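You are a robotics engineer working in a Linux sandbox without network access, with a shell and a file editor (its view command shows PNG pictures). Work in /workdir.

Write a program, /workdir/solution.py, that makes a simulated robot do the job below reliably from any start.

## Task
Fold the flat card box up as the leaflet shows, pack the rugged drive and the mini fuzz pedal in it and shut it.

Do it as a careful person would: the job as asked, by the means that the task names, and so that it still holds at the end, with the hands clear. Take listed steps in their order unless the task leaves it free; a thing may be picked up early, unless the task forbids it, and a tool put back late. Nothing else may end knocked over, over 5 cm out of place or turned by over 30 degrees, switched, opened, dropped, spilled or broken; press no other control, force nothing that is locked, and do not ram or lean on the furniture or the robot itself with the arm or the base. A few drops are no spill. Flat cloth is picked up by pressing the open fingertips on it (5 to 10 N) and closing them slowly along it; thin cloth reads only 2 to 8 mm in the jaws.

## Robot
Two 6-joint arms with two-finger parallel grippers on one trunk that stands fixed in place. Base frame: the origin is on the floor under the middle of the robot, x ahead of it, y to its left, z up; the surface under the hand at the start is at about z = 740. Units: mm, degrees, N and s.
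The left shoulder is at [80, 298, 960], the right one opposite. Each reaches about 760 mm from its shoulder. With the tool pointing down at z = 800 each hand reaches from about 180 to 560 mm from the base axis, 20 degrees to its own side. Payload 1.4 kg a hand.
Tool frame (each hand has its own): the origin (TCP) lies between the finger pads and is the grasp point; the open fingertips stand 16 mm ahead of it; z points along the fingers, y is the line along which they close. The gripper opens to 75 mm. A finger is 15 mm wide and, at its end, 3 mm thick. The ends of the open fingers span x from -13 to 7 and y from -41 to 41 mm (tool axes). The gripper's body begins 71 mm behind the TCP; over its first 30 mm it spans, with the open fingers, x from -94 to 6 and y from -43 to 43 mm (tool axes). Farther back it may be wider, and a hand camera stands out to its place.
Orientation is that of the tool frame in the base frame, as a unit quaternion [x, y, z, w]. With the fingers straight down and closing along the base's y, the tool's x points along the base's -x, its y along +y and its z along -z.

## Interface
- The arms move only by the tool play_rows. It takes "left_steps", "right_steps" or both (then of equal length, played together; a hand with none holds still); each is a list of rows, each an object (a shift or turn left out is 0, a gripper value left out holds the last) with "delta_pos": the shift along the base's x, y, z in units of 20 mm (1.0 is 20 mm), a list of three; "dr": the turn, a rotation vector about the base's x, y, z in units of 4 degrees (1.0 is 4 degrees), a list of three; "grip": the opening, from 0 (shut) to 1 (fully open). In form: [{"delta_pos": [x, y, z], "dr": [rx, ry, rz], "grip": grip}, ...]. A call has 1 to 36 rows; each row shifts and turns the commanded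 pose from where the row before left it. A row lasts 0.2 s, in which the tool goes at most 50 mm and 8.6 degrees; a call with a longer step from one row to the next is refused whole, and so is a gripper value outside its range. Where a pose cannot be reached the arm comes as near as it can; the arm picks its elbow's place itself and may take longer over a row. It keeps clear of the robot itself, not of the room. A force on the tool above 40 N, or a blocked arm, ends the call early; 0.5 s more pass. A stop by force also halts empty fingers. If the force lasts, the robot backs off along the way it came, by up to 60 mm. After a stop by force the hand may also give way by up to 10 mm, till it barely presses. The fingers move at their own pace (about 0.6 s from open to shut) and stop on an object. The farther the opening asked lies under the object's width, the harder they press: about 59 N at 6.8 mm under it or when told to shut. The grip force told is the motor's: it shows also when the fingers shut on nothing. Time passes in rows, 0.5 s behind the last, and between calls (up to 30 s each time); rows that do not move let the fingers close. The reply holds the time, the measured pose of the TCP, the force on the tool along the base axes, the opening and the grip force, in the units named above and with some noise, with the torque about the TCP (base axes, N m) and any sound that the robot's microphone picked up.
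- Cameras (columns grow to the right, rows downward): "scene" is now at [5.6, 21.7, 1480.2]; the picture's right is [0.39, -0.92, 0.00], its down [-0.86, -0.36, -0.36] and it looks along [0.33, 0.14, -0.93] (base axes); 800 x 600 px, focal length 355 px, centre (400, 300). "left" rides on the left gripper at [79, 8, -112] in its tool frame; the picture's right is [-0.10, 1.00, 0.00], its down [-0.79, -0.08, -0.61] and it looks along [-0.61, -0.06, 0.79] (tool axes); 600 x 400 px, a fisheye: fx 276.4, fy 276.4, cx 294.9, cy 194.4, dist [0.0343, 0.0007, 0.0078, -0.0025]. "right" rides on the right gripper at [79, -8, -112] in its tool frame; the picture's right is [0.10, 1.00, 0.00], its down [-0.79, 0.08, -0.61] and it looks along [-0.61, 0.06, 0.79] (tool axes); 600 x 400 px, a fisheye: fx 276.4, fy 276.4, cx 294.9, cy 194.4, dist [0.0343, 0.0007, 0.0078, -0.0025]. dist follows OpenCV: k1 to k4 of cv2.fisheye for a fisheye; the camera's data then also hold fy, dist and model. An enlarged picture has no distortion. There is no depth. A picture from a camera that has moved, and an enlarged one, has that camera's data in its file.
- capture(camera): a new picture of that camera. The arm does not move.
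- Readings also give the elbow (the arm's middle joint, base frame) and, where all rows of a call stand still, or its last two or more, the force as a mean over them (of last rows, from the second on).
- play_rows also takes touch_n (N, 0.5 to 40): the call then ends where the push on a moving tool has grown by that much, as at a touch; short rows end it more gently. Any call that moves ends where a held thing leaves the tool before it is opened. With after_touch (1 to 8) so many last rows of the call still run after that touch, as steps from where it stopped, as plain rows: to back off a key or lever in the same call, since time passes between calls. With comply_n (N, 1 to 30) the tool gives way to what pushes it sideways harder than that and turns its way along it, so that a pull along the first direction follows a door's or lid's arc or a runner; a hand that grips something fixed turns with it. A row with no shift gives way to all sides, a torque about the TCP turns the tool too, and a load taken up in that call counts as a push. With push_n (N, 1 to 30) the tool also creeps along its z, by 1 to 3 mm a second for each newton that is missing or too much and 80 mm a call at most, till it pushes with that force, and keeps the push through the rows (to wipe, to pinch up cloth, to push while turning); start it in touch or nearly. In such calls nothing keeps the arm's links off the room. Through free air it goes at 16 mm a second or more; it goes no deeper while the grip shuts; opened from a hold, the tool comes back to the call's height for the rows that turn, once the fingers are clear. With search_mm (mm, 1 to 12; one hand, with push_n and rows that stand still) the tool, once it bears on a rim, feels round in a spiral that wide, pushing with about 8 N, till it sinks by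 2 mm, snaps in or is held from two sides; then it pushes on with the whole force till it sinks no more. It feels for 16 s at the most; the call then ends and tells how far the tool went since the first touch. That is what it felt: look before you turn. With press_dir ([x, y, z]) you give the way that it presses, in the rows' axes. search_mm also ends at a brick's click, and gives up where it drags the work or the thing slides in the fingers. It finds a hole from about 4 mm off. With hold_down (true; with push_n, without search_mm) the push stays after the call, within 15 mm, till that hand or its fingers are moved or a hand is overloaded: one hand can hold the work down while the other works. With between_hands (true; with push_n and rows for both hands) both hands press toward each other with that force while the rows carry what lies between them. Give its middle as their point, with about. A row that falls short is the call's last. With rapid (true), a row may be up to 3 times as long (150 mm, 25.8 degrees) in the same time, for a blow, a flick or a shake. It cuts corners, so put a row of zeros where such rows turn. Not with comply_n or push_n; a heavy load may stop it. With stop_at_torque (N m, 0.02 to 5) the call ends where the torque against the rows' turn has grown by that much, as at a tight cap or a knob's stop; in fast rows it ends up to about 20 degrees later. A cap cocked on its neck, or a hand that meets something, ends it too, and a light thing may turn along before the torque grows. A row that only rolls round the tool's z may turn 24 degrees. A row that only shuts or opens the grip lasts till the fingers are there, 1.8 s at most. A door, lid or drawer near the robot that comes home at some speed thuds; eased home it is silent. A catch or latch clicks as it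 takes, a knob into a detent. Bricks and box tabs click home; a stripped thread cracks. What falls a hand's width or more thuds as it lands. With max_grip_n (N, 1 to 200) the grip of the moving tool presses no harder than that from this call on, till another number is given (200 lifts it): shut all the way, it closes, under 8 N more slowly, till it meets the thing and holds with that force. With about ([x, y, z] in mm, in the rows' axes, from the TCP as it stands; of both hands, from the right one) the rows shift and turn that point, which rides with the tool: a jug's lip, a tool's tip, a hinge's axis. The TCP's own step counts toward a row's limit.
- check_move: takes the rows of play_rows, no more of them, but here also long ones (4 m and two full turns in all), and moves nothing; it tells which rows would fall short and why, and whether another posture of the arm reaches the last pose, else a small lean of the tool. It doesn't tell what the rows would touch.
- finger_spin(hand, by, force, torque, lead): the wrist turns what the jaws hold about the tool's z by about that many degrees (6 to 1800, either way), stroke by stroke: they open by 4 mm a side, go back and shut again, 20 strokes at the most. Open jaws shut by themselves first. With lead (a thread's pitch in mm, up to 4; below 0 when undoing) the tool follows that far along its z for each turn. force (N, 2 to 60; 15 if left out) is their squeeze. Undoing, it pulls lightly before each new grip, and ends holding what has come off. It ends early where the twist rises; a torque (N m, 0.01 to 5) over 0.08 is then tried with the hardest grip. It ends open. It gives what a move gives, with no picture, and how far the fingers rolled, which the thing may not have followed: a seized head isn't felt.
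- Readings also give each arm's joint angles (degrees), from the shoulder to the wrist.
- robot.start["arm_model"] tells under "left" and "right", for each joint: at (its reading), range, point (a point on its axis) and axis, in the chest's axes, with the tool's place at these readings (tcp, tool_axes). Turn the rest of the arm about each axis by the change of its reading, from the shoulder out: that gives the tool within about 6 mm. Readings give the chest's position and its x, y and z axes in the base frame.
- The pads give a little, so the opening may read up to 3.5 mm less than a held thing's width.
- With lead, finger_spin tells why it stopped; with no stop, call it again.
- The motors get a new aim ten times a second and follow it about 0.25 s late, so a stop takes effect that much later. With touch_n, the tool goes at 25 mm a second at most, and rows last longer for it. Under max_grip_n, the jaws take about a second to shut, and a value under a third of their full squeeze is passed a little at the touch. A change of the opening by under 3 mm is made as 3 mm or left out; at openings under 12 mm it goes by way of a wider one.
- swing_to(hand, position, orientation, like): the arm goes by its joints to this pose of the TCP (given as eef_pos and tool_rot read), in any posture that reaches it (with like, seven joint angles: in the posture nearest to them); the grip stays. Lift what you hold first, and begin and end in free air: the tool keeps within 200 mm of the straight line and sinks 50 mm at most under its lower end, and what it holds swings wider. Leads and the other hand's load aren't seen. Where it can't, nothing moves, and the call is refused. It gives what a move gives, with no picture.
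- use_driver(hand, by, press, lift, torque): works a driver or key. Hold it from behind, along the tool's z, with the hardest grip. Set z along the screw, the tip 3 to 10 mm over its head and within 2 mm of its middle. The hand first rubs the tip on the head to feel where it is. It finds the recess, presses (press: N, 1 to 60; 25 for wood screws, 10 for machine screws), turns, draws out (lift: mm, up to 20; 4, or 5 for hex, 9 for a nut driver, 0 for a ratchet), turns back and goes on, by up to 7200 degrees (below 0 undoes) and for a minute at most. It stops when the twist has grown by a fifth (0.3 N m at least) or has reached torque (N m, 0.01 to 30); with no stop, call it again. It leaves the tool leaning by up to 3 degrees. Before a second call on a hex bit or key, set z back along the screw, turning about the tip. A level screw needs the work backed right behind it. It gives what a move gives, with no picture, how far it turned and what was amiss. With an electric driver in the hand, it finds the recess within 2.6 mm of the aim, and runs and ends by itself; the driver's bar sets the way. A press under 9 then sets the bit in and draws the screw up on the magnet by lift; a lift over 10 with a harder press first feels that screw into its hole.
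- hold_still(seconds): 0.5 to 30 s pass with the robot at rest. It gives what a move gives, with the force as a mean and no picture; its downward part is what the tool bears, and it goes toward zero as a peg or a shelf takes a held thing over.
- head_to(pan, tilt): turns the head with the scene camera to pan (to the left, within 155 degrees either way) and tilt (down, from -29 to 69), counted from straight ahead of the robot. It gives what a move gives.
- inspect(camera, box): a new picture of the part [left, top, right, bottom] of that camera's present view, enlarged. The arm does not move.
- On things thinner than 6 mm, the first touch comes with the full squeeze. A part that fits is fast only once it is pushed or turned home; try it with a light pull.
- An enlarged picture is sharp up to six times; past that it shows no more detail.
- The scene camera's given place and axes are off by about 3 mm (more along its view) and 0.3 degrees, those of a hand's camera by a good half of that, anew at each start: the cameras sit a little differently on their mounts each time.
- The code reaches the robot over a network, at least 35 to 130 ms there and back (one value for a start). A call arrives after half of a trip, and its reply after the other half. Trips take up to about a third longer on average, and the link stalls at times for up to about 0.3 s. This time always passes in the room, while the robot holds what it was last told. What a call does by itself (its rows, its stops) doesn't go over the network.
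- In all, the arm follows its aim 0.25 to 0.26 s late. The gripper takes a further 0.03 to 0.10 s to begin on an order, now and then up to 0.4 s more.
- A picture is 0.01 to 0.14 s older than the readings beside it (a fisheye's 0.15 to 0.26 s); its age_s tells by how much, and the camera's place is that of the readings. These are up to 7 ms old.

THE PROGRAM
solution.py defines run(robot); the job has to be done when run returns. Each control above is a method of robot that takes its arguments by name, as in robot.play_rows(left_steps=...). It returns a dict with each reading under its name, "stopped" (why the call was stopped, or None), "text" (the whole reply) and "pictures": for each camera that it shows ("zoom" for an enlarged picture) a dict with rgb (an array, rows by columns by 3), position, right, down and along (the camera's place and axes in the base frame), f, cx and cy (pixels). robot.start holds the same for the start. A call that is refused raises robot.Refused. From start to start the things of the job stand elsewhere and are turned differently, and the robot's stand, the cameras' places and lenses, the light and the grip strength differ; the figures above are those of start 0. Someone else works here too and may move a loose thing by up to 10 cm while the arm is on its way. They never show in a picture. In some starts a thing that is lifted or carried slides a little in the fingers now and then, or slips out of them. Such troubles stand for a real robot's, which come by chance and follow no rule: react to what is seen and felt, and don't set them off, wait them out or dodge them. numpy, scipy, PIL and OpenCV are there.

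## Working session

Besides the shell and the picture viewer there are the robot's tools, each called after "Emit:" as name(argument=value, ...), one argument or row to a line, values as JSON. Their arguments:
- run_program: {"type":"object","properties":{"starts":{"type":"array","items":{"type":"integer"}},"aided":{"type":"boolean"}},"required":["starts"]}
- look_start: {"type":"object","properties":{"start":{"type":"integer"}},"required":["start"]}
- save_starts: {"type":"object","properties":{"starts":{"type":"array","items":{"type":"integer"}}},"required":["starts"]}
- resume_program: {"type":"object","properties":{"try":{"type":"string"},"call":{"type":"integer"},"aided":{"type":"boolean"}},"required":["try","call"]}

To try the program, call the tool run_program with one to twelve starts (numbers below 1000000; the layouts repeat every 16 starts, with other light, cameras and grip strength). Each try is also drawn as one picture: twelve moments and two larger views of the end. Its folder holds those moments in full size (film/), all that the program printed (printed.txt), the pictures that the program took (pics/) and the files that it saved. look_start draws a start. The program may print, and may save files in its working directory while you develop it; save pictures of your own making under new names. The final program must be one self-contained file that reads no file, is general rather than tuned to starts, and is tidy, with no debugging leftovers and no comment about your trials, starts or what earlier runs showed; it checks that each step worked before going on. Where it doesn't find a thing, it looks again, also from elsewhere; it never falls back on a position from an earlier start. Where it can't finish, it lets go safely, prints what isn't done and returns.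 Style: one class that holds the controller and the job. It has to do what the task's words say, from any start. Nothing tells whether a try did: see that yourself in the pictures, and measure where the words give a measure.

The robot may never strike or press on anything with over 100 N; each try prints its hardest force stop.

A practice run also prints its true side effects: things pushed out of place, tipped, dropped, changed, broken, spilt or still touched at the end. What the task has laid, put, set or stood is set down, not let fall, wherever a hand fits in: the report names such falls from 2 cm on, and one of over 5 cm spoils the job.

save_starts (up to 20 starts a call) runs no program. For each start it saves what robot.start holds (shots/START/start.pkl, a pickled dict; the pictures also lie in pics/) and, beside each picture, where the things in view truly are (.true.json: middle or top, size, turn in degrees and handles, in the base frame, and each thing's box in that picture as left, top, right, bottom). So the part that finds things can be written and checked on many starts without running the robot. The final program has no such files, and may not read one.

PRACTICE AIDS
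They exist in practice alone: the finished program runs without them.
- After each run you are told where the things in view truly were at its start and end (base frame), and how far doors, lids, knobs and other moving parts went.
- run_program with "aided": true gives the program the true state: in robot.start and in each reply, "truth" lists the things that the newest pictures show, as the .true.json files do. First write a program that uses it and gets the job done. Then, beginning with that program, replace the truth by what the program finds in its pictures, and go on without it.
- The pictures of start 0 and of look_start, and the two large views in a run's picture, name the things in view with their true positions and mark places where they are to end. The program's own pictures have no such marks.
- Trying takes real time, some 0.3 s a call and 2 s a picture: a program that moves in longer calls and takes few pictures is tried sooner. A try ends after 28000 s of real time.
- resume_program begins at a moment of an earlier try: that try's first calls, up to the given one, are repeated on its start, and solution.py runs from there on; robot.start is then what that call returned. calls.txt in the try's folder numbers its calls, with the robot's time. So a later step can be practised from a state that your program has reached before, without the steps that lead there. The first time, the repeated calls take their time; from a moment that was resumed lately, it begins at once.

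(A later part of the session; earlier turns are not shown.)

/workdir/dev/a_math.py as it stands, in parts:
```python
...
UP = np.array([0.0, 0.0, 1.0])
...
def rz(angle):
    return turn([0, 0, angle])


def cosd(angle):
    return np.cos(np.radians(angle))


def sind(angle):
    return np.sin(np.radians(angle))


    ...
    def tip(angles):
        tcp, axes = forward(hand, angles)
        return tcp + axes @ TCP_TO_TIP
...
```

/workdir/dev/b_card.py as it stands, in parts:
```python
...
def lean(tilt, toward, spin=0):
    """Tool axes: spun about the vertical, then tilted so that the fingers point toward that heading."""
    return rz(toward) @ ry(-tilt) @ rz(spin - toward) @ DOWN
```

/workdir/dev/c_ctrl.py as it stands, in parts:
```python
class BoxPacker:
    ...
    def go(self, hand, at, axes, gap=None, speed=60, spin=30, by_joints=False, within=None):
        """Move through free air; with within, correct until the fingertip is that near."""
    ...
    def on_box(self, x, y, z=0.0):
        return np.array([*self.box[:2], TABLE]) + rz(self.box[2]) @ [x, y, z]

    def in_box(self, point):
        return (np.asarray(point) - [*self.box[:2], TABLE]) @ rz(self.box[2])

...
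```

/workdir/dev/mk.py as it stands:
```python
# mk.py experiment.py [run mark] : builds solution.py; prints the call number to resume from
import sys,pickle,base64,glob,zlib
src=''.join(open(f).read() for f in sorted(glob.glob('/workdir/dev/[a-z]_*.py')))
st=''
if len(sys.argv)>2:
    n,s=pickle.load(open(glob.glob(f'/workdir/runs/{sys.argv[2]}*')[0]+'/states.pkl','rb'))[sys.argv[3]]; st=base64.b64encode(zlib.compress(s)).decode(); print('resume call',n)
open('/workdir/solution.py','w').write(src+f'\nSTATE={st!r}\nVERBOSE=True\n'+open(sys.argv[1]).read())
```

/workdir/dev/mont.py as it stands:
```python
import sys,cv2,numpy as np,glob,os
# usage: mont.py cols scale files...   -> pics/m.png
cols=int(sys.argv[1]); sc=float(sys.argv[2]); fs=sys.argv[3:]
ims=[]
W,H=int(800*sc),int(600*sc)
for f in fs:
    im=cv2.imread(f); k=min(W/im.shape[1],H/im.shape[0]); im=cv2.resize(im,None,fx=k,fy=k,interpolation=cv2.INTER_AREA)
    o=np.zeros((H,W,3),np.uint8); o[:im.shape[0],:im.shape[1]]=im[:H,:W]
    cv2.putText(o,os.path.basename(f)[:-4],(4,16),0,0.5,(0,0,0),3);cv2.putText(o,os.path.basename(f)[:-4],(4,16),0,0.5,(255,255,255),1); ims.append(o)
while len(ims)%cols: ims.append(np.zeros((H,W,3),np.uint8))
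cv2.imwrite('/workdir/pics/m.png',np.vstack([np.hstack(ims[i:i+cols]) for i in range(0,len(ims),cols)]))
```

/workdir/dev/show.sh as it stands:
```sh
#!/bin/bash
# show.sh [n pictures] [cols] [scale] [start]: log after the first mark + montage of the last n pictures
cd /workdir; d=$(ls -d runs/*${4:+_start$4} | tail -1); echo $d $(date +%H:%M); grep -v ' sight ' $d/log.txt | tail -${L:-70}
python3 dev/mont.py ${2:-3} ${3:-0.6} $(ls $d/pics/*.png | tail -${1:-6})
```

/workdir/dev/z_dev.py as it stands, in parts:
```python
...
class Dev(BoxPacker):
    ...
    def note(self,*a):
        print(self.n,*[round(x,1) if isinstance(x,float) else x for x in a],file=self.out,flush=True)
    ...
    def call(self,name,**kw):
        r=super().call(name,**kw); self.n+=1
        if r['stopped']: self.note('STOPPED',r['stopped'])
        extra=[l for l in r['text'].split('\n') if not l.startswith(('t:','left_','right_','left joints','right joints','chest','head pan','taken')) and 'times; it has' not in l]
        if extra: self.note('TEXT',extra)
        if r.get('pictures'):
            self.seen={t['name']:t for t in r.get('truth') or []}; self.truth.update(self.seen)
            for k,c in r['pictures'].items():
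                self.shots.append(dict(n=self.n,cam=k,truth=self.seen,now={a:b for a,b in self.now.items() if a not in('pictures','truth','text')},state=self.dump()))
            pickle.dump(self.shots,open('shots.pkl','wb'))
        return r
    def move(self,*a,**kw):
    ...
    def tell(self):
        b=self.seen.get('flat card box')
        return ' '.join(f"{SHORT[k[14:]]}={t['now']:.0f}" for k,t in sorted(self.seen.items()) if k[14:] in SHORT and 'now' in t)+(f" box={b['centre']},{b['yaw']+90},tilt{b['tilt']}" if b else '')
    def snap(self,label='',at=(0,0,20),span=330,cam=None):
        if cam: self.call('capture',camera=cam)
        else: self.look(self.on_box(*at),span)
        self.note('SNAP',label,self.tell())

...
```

```bash
/workdir/dev/show.sh 8 4 0.45
```

```text
runs/007_start2 04:15
4 True [427.7  95.    6.7] [ 0.   0.  -4.5]
28 [-0.2 -0.1  0.3 -1.8 -0.4 -4.9 -6.9 -8.2 -0.3  1.2 -0.5 -4.   0.   0.   0. ] [0.9 0.9 0.9 0.9 1.  1.1]
53 [-1.   0.5 -0.3 -0.8 -2.4 -0.5 -5.3 -7.   0.1 -1.1  0.4  0.9  0.  -0.1 -0. ] [0.9 1.  0.9 1.  0.9 1. ]
55 True [427.6  94.9   6.7]
55 === MARK cal t 80.0
56    r [ -4.  -18.4  47.9] err [-4.   1.6 -2.1] F [-7.5 -6.8  1.2] w 60.1
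57    r [ -2.9 -22.7   7.2] err [-2.9 -2.7 -2.8] F [1.9 1.6 3.8] w 60.1
58    r [ -5.5 -21.9   3.5] err [-5.5 -1.9 -0.5] F [-5.4 -6.  15. ] w 59.9
59    l [ -2.1 114.3  59.2] err [-2.1 -0.5 -1.1] F [-7.   2.   1.5] w 60.2
60    l [ -2.5 116.9  13.8] err [-2.5  2.1 -2.5] F [-0.6 -0.7  3.2] w 60.2
61    l [ -2.6 117.3   8.9] err [-2.6  2.4 -2.3] F [-7.7  2.   3.8] w 60.2
62 SNAP down B=0 F=0 I=-0 lb=0 lf=0 lw=-0 ls=0 L=-0 rb=0 rf=0 rs=0 T=-0 box=[430.0, 100.0, 741.0],7.0,tilt0
63 SNAP  B=0 F=0 I=-0 lb=0 lf=0 lw=-0 ls=0 L=-0 rb=0 rf=0 rs=0 T=-0 box=[430.0, 100.0, 741.0],7.0,tilt0
64    l [ -3.5 104.2  10.7] err [-3.5 -2.6 -0.6] F [-8.3  3.5  2.2] w 60.5
65 SNAP in B=0 F=0 I=-0 lb=0 lf=0 lw=-0 ls=0 L=-0 rb=0 rf=0 rs=0 T=-0 box=[430.0, 100.0, 741.0],7.0,tilt0
66    l [ 1.1 94.5 19.6] err [  1.1 -11.6   0.8] F [ 0.2  0.7 -5.1] w 60.2
67 SNAP 10 B=0 F=0 I=-0 lb=0 lf=0 lw=-0 ls=0 L=-0 rb=0 rf=0 rs=0 T=-0 box=[430.0, 100.0, 741.0],7.0,tilt0
68    l [-0.7 90.  26.9] err [ -0.7 -14.1   0.7] F [ 0.8  0.7 -5.5] w 60.2
69 SNAP 20 B=0 F=0 I=-0 lb=0 lf=0 lw=-0 ls=0 L=-0 rb=0 rf=0 rs=0 T=-0 box=[430.0, 100.0, 741.0],7.0,tilt0
70    l [-0.1 89.6 31.5] err [ -0.1 -11.4  -1.5] F [ 0.8  0.8 -4.7] w 60.2
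71 SNAP 30 B=0 F=0 I=-0 lb=0 lf=0 lw=-0 ls=0 L=-0 rb=0 rf=0 rs=0 T=-0 box=[430.0, 100.0, 741.0],7.0,tilt0
72    l [-0.3 88.1 36.9] err [-0.3 -6.  -5.2] F [ 0.1  0.2 -5.4] w 60.2
73 SNAP 45 B=0 F=0 I=-0 lb=0 lf=0 lw=-0 ls=0 L=-0 rb=0 rf=0 rs=0 T=-0 box=[430.0, 100.0, 741.0],7.0,tilt0
74 SNAP  B=0 F=0 I=-0 lb=0 lf=0 lw=-0 ls=0 L=-0 rb=0 rf=0 rs=0 T=-0 box=[430.0, 100.0, 741.0],7.0,tilt0
74 === MARK s45 t 103.2
74 === MARK end t 103.2
```

View /workdir/pics/m.png

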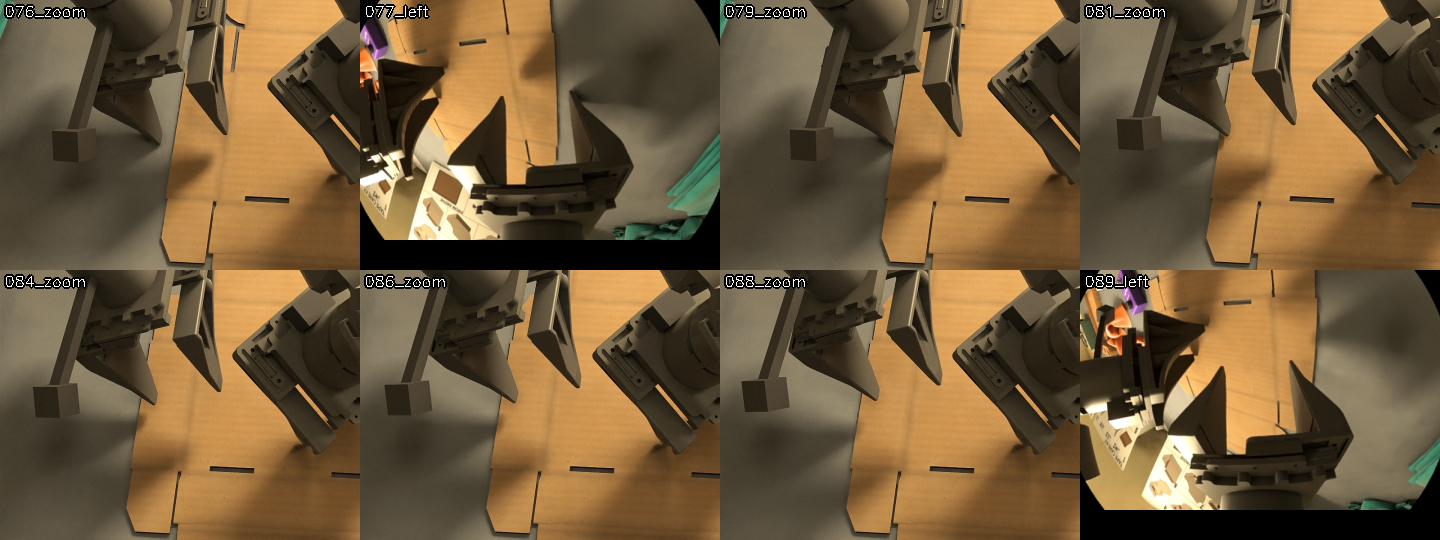

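```bash
cd /workdir; python3 - <<'EOF'
s=open('dev/z_dev.py').read()
s=s.replace("""and 'now' in t)+""","""and abs(t.get('now',0))>.5)+""")
s=s.replace("""        if cam: self.call('capture',camera=cam)
""","""        if cam and box: self.call('inspect',camera=cam,box=box)
        elif cam: self.call('capture',camera=cam)
""").replace("span=330,cam=None","span=330,cam=None,box=None")
s=s.replace("""f" box={b['centre']},{b['yaw']+90},tilt{b['tilt']}\"""","""f" box={[int(x) for x in b['centre']]},{b['yaw']+90:.0f},t{b['tilt']}\"""")
open('dev/z_dev.py','w').write(s)
EOF
cat > dev/e5.py <<'EOF'
def experiment(d):
    B=rz(d.box[2])
    d.move(left=dict(at=d.on_box(0,110,60),push=0*UP))
    for tilt in (8,25,45,62):
        A=B@lean(tilt,-90,0); gap=60; off=-A[:,1]*gap/2
        def P(y,z): return d.on_box(0,y,z)+off
        d.go('left',P(143,30),A,gap,60)
        d.go('left',P(143,8),A,speed=40)
        d.move(20,left=dict(at=P(143,0),push=-5*UP))
        d.note('tilt',tilt,'finger',d.in_box(d.tip('left')[0]+d.tip('left')[1][:,1]*gap/2))
        d.move(15,left=[dict(at=P(135,0)),dict(push=B@[0,-8,-4])])
        d.note('finger',d.in_box(d.tip('left')[0]+d.tip('left')[1][:,1]*gap/2))
        d.snap(cam='left',box=[310,115,410,182])
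        def arc(a,r,f): return dict(at=P(91.4+r*cosd(a),1+r*sind(a)),push=B@[0,-f*cosd(a),-f*sind(a)],seconds=.6)
        d.move(15,left=[arc(0,43.6,7),arc(5,43.6,7),arc(15,43.6,6)]); d.snap(cam='left',box=[310,115,410,182])
        d.note('finger',d.in_box(d.tip('left')[0]+d.tip('left')[1][:,1]*gap/2))
        d.move(left=dict(at=P(150,20),push=0*UP)); d.snap('released',at=(0,100,0),span=200)
EOF
python3 dev/mk.py dev/e5.py 007 s45
```

```text
resume call 74
```

Emit:
resume_program(
  try="007_start2",
  call=74,
  aided=true,
)

```text
start 2: the program ran to its end; ended at 146 s after 37 calls; force stops 1, the hardest at 40 N; side effects: post box is still touched; picture: runs/008_start2/film.png
truly, at the start (base frame, mm): flat card box middle [430.0, 100.0, 741.0], turned -83.0 degrees; rugged drive middle [468.0, -135.0, 749.0], turned 177.0 degrees; flat card box inside top [432.0, 100.0, 743.0], turned -83.0 degrees; mini fuzz pedal middle [333.0, -101.0, 756.0], turned -61.0 degrees; folded teal t-shirt middle [414.0, 507.0, 771.0], turned -89.0 degrees; folded teal t-shirt middle [423.0, 512.0, 750.0], turned -91.0 degrees; cleaner bottle cap middle [291.0, -370.0, 748.0], turned 90.0 degrees; caddy middle [414.0, -550.0, 766.0], turned -90.0 degrees; duster middle [436.0, -294.0, 756.0], its own corners [[422.0, -178.0, 742.0], [363.0, -267.0, 741.0], [352.0, -387.0, 741.0], [504.0, -300.0, 741.0]], 29% lying open; head cleaner bottle middle [545.0, -385.0, 780.0], turned -90.0 degrees; cracked roller middle [375.0, -750.0, 747.0], turned -90.0 degrees; flat card box left front ear middle [327.0, 201.0, 741.0], turned to -0.0 degrees (shut 90.0, open 0.0); swab tube middle [550.0, -265.0, 780.0], turned -90.0 degrees; flat card box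 left side middle [417.0, 212.0, 741.0], turned to 0.0 degrees (shut 90.0, open 0.0); teal t-shirt middle [699.0, 520.0, 775.0], its own corners (two of the hem, then the upper outer ends) [[618.0, 525.0, 742.0], [694.0, 543.0, 741.0], [715.0, 422.0, 741.0], [638.0, 593.0, 743.0]], the middle of its top edge [790.0, 468.0, 742.0], 17% lying open; flat card box left back ear middle [504.0, 222.0, 741.0], turned to 0.0 degrees (shut 90.0, open 0.0)
truly, at the end (base frame, mm): flat card box middle [430.0, 98.0, 741.0], turned -83.0 degrees; rugged drive middle [468.0, -135.0, 749.0], turned 177.0 degrees; flat card box inside top [432.0, 98.0, 743.0], turned -83.0 degrees; mini fuzz pedal middle [333.0, -101.0, 756.0], turned -61.0 degrees; flat card box left side middle [417.0, 210.0, 742.0], turned to 0.1 degrees (shut 90.0, open 0.0); flat card box front wall middle [342.0, 88.0, 742.0], turned to 0.0 degrees (shut 90.0, open 0.0); flat card box right side middle [443.0, -14.0, 742.0], turned to 0.0 degrees (shut 90.0, open 0.0); flat card box back wall middle [518.0, 108.0, 741.0], turned to 0.0 degrees (shut 90.0, open 0.0); flat card box wall top middle [318.0, 85.0, 742.0], turned to -0.0 degrees (shut 90.0, open 0.0); flat card box left front ear middle [327.0, 200.0, 742.0], turned to 0.1 degrees (shut 90.0, open 0.0); flat card box left back ear middle [504.0, 220.0, 742.0], turned to 0.1 degrees (shut 90.0, open 0.0); flat card box right front ear middle [353.0, -25.0, 742.0], turned to 0.0 degrees (shut 90.0, open 0.0); flat card box right back ear middle [530.0, -4.0, 742.0], turned to 0.0 degrees (shut 90.0, open 0.0); flat card box inner wall middle [293.0, 82.0, 742.0], turned to -0.0 degrees (shut 90.0, open 0.0); flat card box lid middle [600.0, 118.0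, 741.0], turned to -0.0 degrees (shut 90.0, open 0.0); flat card box left lid wing middle [591.0, 220.0, 741.0], turned to -0.0 degrees (shut 90.0, open 0.0)
truly, parts that move: flat card box left front ear turns from 90 (shut) to 0 (open) degrees: -0 at the start, -0 to 0.1 on the way, 0.1 at the end; flat card box left side turns from 90 (shut) to 0 (open) degrees: 0 at the start, 0 to 5.8 on the way, 0.1 at the end; flat card box left back ear turns from 90 (shut) to 0 (open) degrees: 0 at the start, 0 to 0.1 on the way, 0.1 at the end; flat card box inner wall turns from 90 (shut) to 0 (open) degrees: -0 at the start, -0 to -0 on the way, -0 at the end; flat card box wall top turns from 90 (shut) to 0 (open) degrees: -0 at the start, -0 to -0 on the way, -0 at the end; flat card box front wall turns from 90 (shut) to 0 (open) degrees: -0 at the start, -0 to -0 on the way, 0 at the end; flat card box back wall turns from 90 (shut) to 0 (open) degrees: -0 at the start, -0 to -0 on the way, 0 at the end; flat card box right side turns from 90 (shut) to 0 (open) degrees: 0 at the start, 0 to 0 on the way, 0 at the end
```

```bash
/workdir/dev/show.sh 12 3 0.4
```

```text
runs/008_start2 04:18
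75    l [  2.5 111.5  57.9] err [ 2.5  1.5 -2.1] F [-0.3 -1.3 -5.2] w 60.2
76    l [  1.1 112.1  33.7] err [ 1.1 -1.1 -0.5] F [-7.6  2.2  0.9] w 60.2
77    l [ -1.4 115.2  11.2] err [-1.4  1.9 -0.9] F [1.1 0.1 3.6] w 60.2
78    l [ -2.  114.1   2.3] err [-2.   0.8 -1.9] F [-10.1   3.5   7.7] w 60.1
78 tilt 8 finger [ -2.1 143.8  -1.7]
79    l [ -2.2 100.4   2.8] err [-2.2 -4.9 -1.4] F [-10.1   9.2   4.7] w 60.7
79 finger [ -2.5 130.1  -1.4]
80 SNAP   box=[430, 100, 741],7,t0
81    l [-1.7 81.7 18.9] err [ -1.7 -22.1   2.4] F [ 0.6  0.5 -3.9] w 60.2
82 SNAP  ls=1 box=[430, 100, 741],7,t0
82 finger [ -1.9 111.   12.4]
83    l [ -2.2 116.7  24.1] err [-2.2 -3.6 -0. ] F [ 7.9 -2.4 -2.6] w 60.2
84 SNAP released ls=1 box=[430, 100, 741],7,t0
85    l [  1.  119.6  41.6] err [ 1.   3.8 -1. ] F [ 8.3 -0.1 -2.4] w 60.2
86    l [ -1.4 116.4  20.1] err [-1.4  0.6 -0.5] F [1.4 0.9 4.2] w 60.2
87    l [ -0.8 117.4  11.1] err [-0.8  1.6 -1.6] F [-8.8  1.4  7.4] w 60.1
87 tilt 25 finger [ -1.  144.7  -1.4]
88    l [  1.2 103.3  12.4] err [ 1.2 -4.5 -0.3] F [-5.3  6.   1.6] w 60.6
88 finger [  1.1 130.7   0.1]
89 SNAP   box=[430, 99, 741],7,t0
90    l [-1.  83.2 28.9] err [ -1.  -23.1   3.9] F [ 1.1  2.2 -4.4] w 60.2
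91 SNAP  ls=1 box=[430, 99, 741],7,t0
91 finger [ -0.9 109.5  14.3]
92    l [  0.2 117.1  35.7] err [ 0.2 -5.7  3. ] F [ 0.3 -0.5 -6. ] w 60.2
93 SNAP released ls=1 box=[430, 99, 741],7,t0
94    l [  1.2 121.1  52.1] err [ 1.2 -0.6  0.9] F [-7.3 -3.2  1.2] w 60.2
95    l [ -2.3 122.2  29.4] err [-2.3  0.4  0.2] F [ 0.1 -0.9  4. ] w 60.2
96    l [ -2.1 123.2  20. ] err [-2.1  1.4 -1.2] F [-8.6  0.3  9.4] w 59.8
96 tilt 45 finger [ -2.4 144.6  -1. ]
97    l [  0.7 109.8  20.7] err [ 0.7 -4.  -0.5] F [ 1.7  5.4 -0.4] w 60.5
97 finger [  0.9 131.3  -0.2]
98 SNAP   box=[430, 98, 741],7,t0
99    l [ -1.9 109.7  26. ] err [-1.9 -2.6 -7.5] F [ 0.9  4.2 -6.8] w 60.5
100 SNAP  ls=6 box=[430, 98, 741],7,t0
100 finger [ -1.6 131.2   5.1]
101    l [  3.3 128.3  39.8] err [ 3.3 -0.5 -1.4] F [ 1.5 -1.1 -5.5] w 60.2
102 SNAP released  box=[430, 98, 741],7,t0
103    l [  2.1 129.3  54.6] err [ 2.1  0.4 -1.8] F [-5.6 -5.   2.3] w 60.2
104    l [ -0.3 128.7  33.2] err [-0.3 -0.2 -1.3] F [-6.3 -2.9  4. ] w 60.2
105    l [  1.1 129.9  25.9] err [ 1.1  1.  -0.6] F [-5.8 -1.9  9.9] w 59.7
105 tilt 62 finger [  1.6 144.1  -0.5]
106 STOPPED stopped in row 5 (left hand): the force on the tool passed its limit at 40 N (the readings are from after the stop); the commanded pose is now the measured one
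106 TEXT ['stops so far: 1, the hardest at 40 N', 'stopped in row 5 (left hand): the force on the tool passed its limit at 40 N (the readings are from after the stop); the commanded pose is now the measured one']
106    l [ -0.8 117.7  27.3] err [-0.8 -3.2  0.8] F [0.7 0.9 0.4] w 60.1
106 finger [  0.2 131.9   0.9]
107 SNAP   box=[430, 98, 741],7,t0
108 TEXT ['stops so far: 1, the hardest at 40 N']
108    l [ -8.4 109.4  33.6] err [ -8.4 -10.1  -5.2] F [ 6.1  3.8 -4.8] w 60.2
109 SNAP   box=[430, 98, 741],7,t0
109 finger [ -8.  123.3   7. ]
110 TEXT ['stops so far: 1, the hardest at 40 N']
110    l [  1.1 134.7  45.1] err [ 1.1 -1.3 -1.4] F [-8.1 -4.6  3.6] w 60.2
111 SNAP released  box=[430, 98, 741],7,t0
111 === MARK end t 145.7
```

View /workdir/pics/m.png

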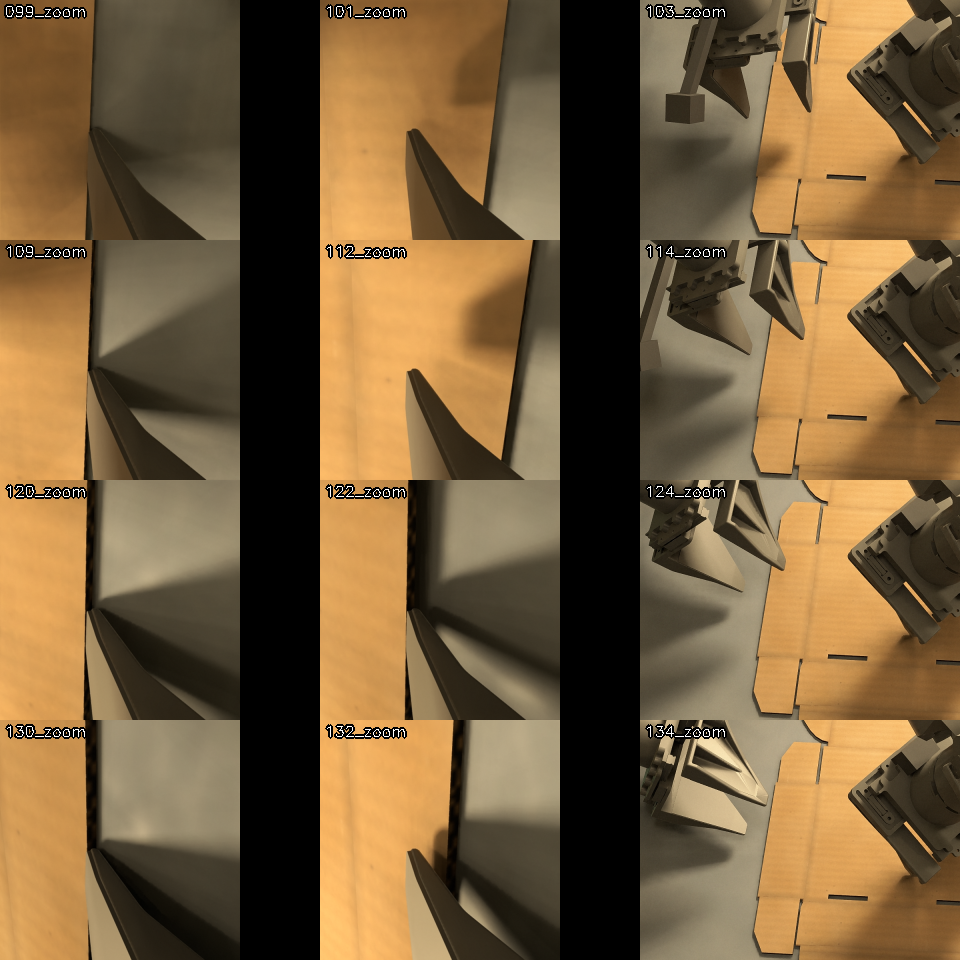

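```bash
cd /workdir; sed -i "s/'head pan','taken'/'head pan','taken','stops so far','stopped in'/" dev/z_dev.py; cat > dev/e5.py <<'EOF'
def experiment(d):
    B=rz(d.box[2])
    d.move(left=dict(at=d.on_box(0,110,60),push=0*UP),right=dict(push=-18*UP))
    for tilt in (42,):
        A=B@lean(tilt,-90,0); gap=70; off=-A[:,1]*gap/2
        def P(y,z): return d.on_box(0,y,z)+off
        def fin(): d.note('finger',d.in_box(d.tip('left')[0]+d.tip('left')[1][:,1]*gap/2))
        d.go('left',P(143,30),A,gap,60)
        d.go('left',P(143,8),A,speed=40)
        d.move(20,left=dict(at=P(143,0),push=-5*UP))
        d.move(15,left=[dict(at=P(135,0)),dict(push=B@[0,-10,-4])]); fin()
        def arc(a,r,f): return dict(at=P(91.4+r*cosd(a),1+r*sind(a)),push=B@[0,-f*cosd(a),-f*sind(a)],seconds=.6)
        d.move(15,left=[arc(0,43.6,10),arc(5,43.6,10)])
        for a in (10,15,20,27,35,45):
            d.move(15,left=[arc(a,43.6,10 if a<30 else 6)]); fin(); d.snap(a,at=(0,100,0),span=200)
        d.move(left=dict(at=P(150,20),push=0*UP)); d.snap('released',at=(0,100,0),span=200)
EOF
python3 dev/mk.py dev/e5.py 007 s45
```

```text
resume call 74
```

Emit:
resume_program(
  try="007_start2",
  call=74,
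  aided=true,
)

```text
start 2: the program ran to its end; ended at 127 s after 20 calls; force stops 0; side effects: post box is still touched; picture: runs/009_start2/film.png
truly, at the start (base frame, mm): flat card box middle [430.0, 100.0, 741.0], turned -83.0 degrees; rugged drive middle [468.0, -135.0, 749.0], turned 177.0 degrees; flat card box inside top [432.0, 100.0, 743.0], turned -83.0 degrees; mini fuzz pedal middle [333.0, -101.0, 756.0], turned -61.0 degrees; folded teal t-shirt middle [414.0, 507.0, 771.0], turned -89.0 degrees; folded teal t-shirt middle [423.0, 512.0, 750.0], turned -91.0 degrees; cleaner bottle cap middle [291.0, -370.0, 748.0], turned 90.0 degrees; caddy middle [414.0, -550.0, 766.0], turned -90.0 degrees; duster middle [436.0, -294.0, 756.0], its own corners [[422.0, -178.0, 742.0], [363.0, -267.0, 741.0], [352.0, -387.0, 741.0], [504.0, -300.0, 741.0]], 29% lying open; head cleaner bottle middle [545.0, -385.0, 780.0], turned -90.0 degrees; cracked roller middle [375.0, -750.0, 747.0], turned -90.0 degrees; flat card box left front ear middle [327.0, 201.0, 741.0], turned to -0.0 degrees (shut 90.0, open 0.0); swab tube middle [550.0, -265.0, 780.0], turned -90.0 degrees; flat card box left side middle [417.0, 212.0, 741.0], turned to 0.0 degrees (shut 90.0, open 0.0); teal t-shirt middle [699.0, 520.0, 775.0], its own corners (two of the hem, then the upper outer ends) [[618.0, 525.0, 742.0], [694.0, 543.0, 741.0], [715.0, 422.0, 741.0], [638.0, 593.0, 743.0]], the middle of its top edge [790.0, 468.0, 742.0], 17% lying open; flat card box left back ear middle [504.0, 222.0, 741.0], turned to 0.0 degrees (shut 90.0, open 0.0)
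truly, at the end (base frame, mm): flat card box middle [430.0, 99.0, 741.0], turned -83.0 degrees; rugged drive middle [468.0, -135.0, 749.0], turned 177.0 degrees; flat card box inside top [432.0, 100.0, 743.0], turned -83.0 degrees; mini fuzz pedal middle [333.0, -101.0, 756.0], turned -61.0 degrees; flat card box left side middle [417.0, 212.0, 742.0], turned to 0.0 degrees (shut 90.0, open 0.0); flat card box right side middle [443.0, -13.0, 741.0], turned to 0.0 degrees (shut 90.0, open 0.0); flat card box front wall middle [342.0, 89.0, 741.0], turned to 0.0 degrees (shut 90.0, open 0.0); flat card box left back ear middle [504.0, 222.0, 742.0], turned to 0.1 degrees (shut 90.0, open 0.0); flat card box back wall middle [518.0, 110.0, 741.0], turned to 0.0 degrees (shut 90.0, open 0.0); flat card box left front ear middle [327.0, 201.0, 742.0], turned to 0.1 degrees (shut 90.0, open 0.0); flat card box wall top middle [318.0, 86.0, 742.0], turned to -0.0 degrees (shut 90.0, open 0.0); flat card box right front ear middle [353.0, -23.0, 742.0], turned to 0.0 degrees (shut 90.0, open 0.0); flat card box right back ear middle [530.0, -2.0, 742.0], turned to 0.0 degrees (shut 90.0, open 0.0); flat card box inner wall middle [293.0, 83.0, 742.0], turned to -0.0 degrees (shut 90.0, open 0.0); flat card box left lid wing middle [591.0, 222.0, 742.0], turned to -0.0 degrees (shut 90.0, open 0.0); flat card box lid middle [600.0, 119.0, 742.0], turned to -0.0 degrees (shut 90.0, open 0.0)
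truly, parts that move: flat card box left front ear turns from 90 (shut) to 0 (open) degrees: -0 at the start, -0 to 0.1 on the way, 0.1 at the end; flat card box left side turns from 90 (shut) to 0 (open) degrees: 0 at the start, 0 to 0.2 on the way, 0 at the end; flat card box left back ear turns from 90 (shut) to 0 (open) degrees: 0 at the start, 0 to 0.1 on the way, 0.1 at the end; flat card box right side turns from 90 (shut) to 0 (open) degrees: 0 at the start, 0 to 0 on the way, 0 at the end; flat card box front wall turns from 90 (shut) to 0 (open) degrees: 0 at the start, 0 to 0 on the way, 0 at the end; flat card box back wall turns from 90 (shut) to 0 (open) degrees: 0 at the start, 0 to 0 on the way, 0 at the end; flat card box wall top turns from 90 (shut) to 0 (open) degrees: -0 at the start, -0 to -0 on the way, -0 at the end; flat card box right front ear turns from 90 (shut) to 0 (open) degrees: 0 at the start, 0 to 0 on the way, 0 at the end
```

```bash
/workdir/dev/show.sh 6 3 0.4
```

```text
runs/009_start2 04:19
75    l [  2.4 111.3  57.9] err [ 2.4  1.3 -2.1] F [ 0.6 -0.9 -4.2] w 60.2
75    r [ -6.1 -24.5   2.6] err  F [ 0.2  1.2 17. ] w 59.9
76    l [  0.3 118.   51.8] err [ 0.3  1.  -1.6] F [ 1.6 -0.6  3.2] w 70.2
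77    l [ -1.9 116.7  31.4] err [-1.9 -0.3 -0. ] F [0.2 1.1 4.3] w 70.2
78    l [ -1.9 119.4  22.1] err [-1.9  2.5 -1.3] F [-9.7 -1.7  9. ] w 69.8
79    l [  1.4 105.4  23.1] err [ 1.4 -3.6 -0.3] F [ 0.6  7.5 -0.2] w 70.6
79 finger [  1.6 131.9   0.2]
80    l [-6.9 88.9 35.2] err [ -6.9 -19.9   7. ] F [ 4.5  0.6 -4.6] w 70.2
81    l [-5.1 81.7 42.4] err [ -5.1 -26.6  10.4] F [-9.3 -2.7  2.6] w 70.2
81 finger [ -4.8 103.9  15.2]
82 SNAP 10  box=[430, 99, 741],7,t0
83    l [-4.6 86.3 39.4] err [ -4.6 -21.2   3.7] F [-8.7 -2.8  3.3] w 70.2
83 finger [ -4.1 106.8  11.1]
84 SNAP 15  box=[430, 99, 741],7,t0
85    l [-3.9 89.8 37.6] err [ -3.9 -16.6  -1.7] F [-7.8 -2.6  3. ] w 70.2
85 finger [ -3.1 109.5   8.7]
86 SNAP 20  box=[430, 99, 741],7,t0
87    l [-3.8 89.5 37.2] err [ -3.8 -14.7  -7. ] F [-8.7 -4.1  3.9] w 70.2
87 finger [ -2.3 108.8   8. ]
88 SNAP 27  box=[430, 99, 741],7,t0
89    l [-0.2 94.2 44.3] err [-0.2 -6.9 -5.2] F [-1.9 -2.1 -3.8] w 70.2
89 finger [  2.1 113.3  15. ]
90 SNAP 35  box=[430, 99, 741],7,t0
91    l [-0.5 93.5 44.2] err [ -0.5  -2.8 -11. ] F [-0.9 -0.5 -4.5] w 70.2
91 finger [  2.4 112.6  15. ]
92 SNAP 45  box=[430, 99, 741],7,t0
93    l [  1.7 123.9  43.3] err [ 1.7 -0.1 -0.1] F [-8.4 -4.4  3.4] w 70.2
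94 SNAP released  box=[430, 99, 741],7,t0
94 === MARK end t 126.5
```

```bash
cd /workdir && ls && ls dev && wc -l dev/*.py
```

```text
dev
pics
runs
shots
solution.py
start0
a_math.py
b_card.py
box0.py
c_ctrl.py
cal4.pkl
e1.py
e2.py
e3.py
e4.py
e5.py
lib0.py
mk.py
mont.py
show.sh
t1.py
t2.py
t3.py
t4.py
t5.py
t6.py
t7.py
z_dev.py
  130 dev/a_math.py
   61 dev/b_card.py
   18 dev/box0.py
  304 dev/c_ctrl.py
   18 dev/e1.py
   21 dev/e2.py
   28 dev/e3.py
   25 dev/e4.py
   16 dev/e5.py
   95 dev/lib0.py
    7 dev/mk.py
   11 dev/mont.py
   29 dev/t1.py
   22 dev/t2.py
   11 dev/t3.py
   52 dev/t4.py
   34 dev/t5.py
   13 dev/t6.py
   16 dev/t7.py
   53 dev/z_dev.py
  964 total
```

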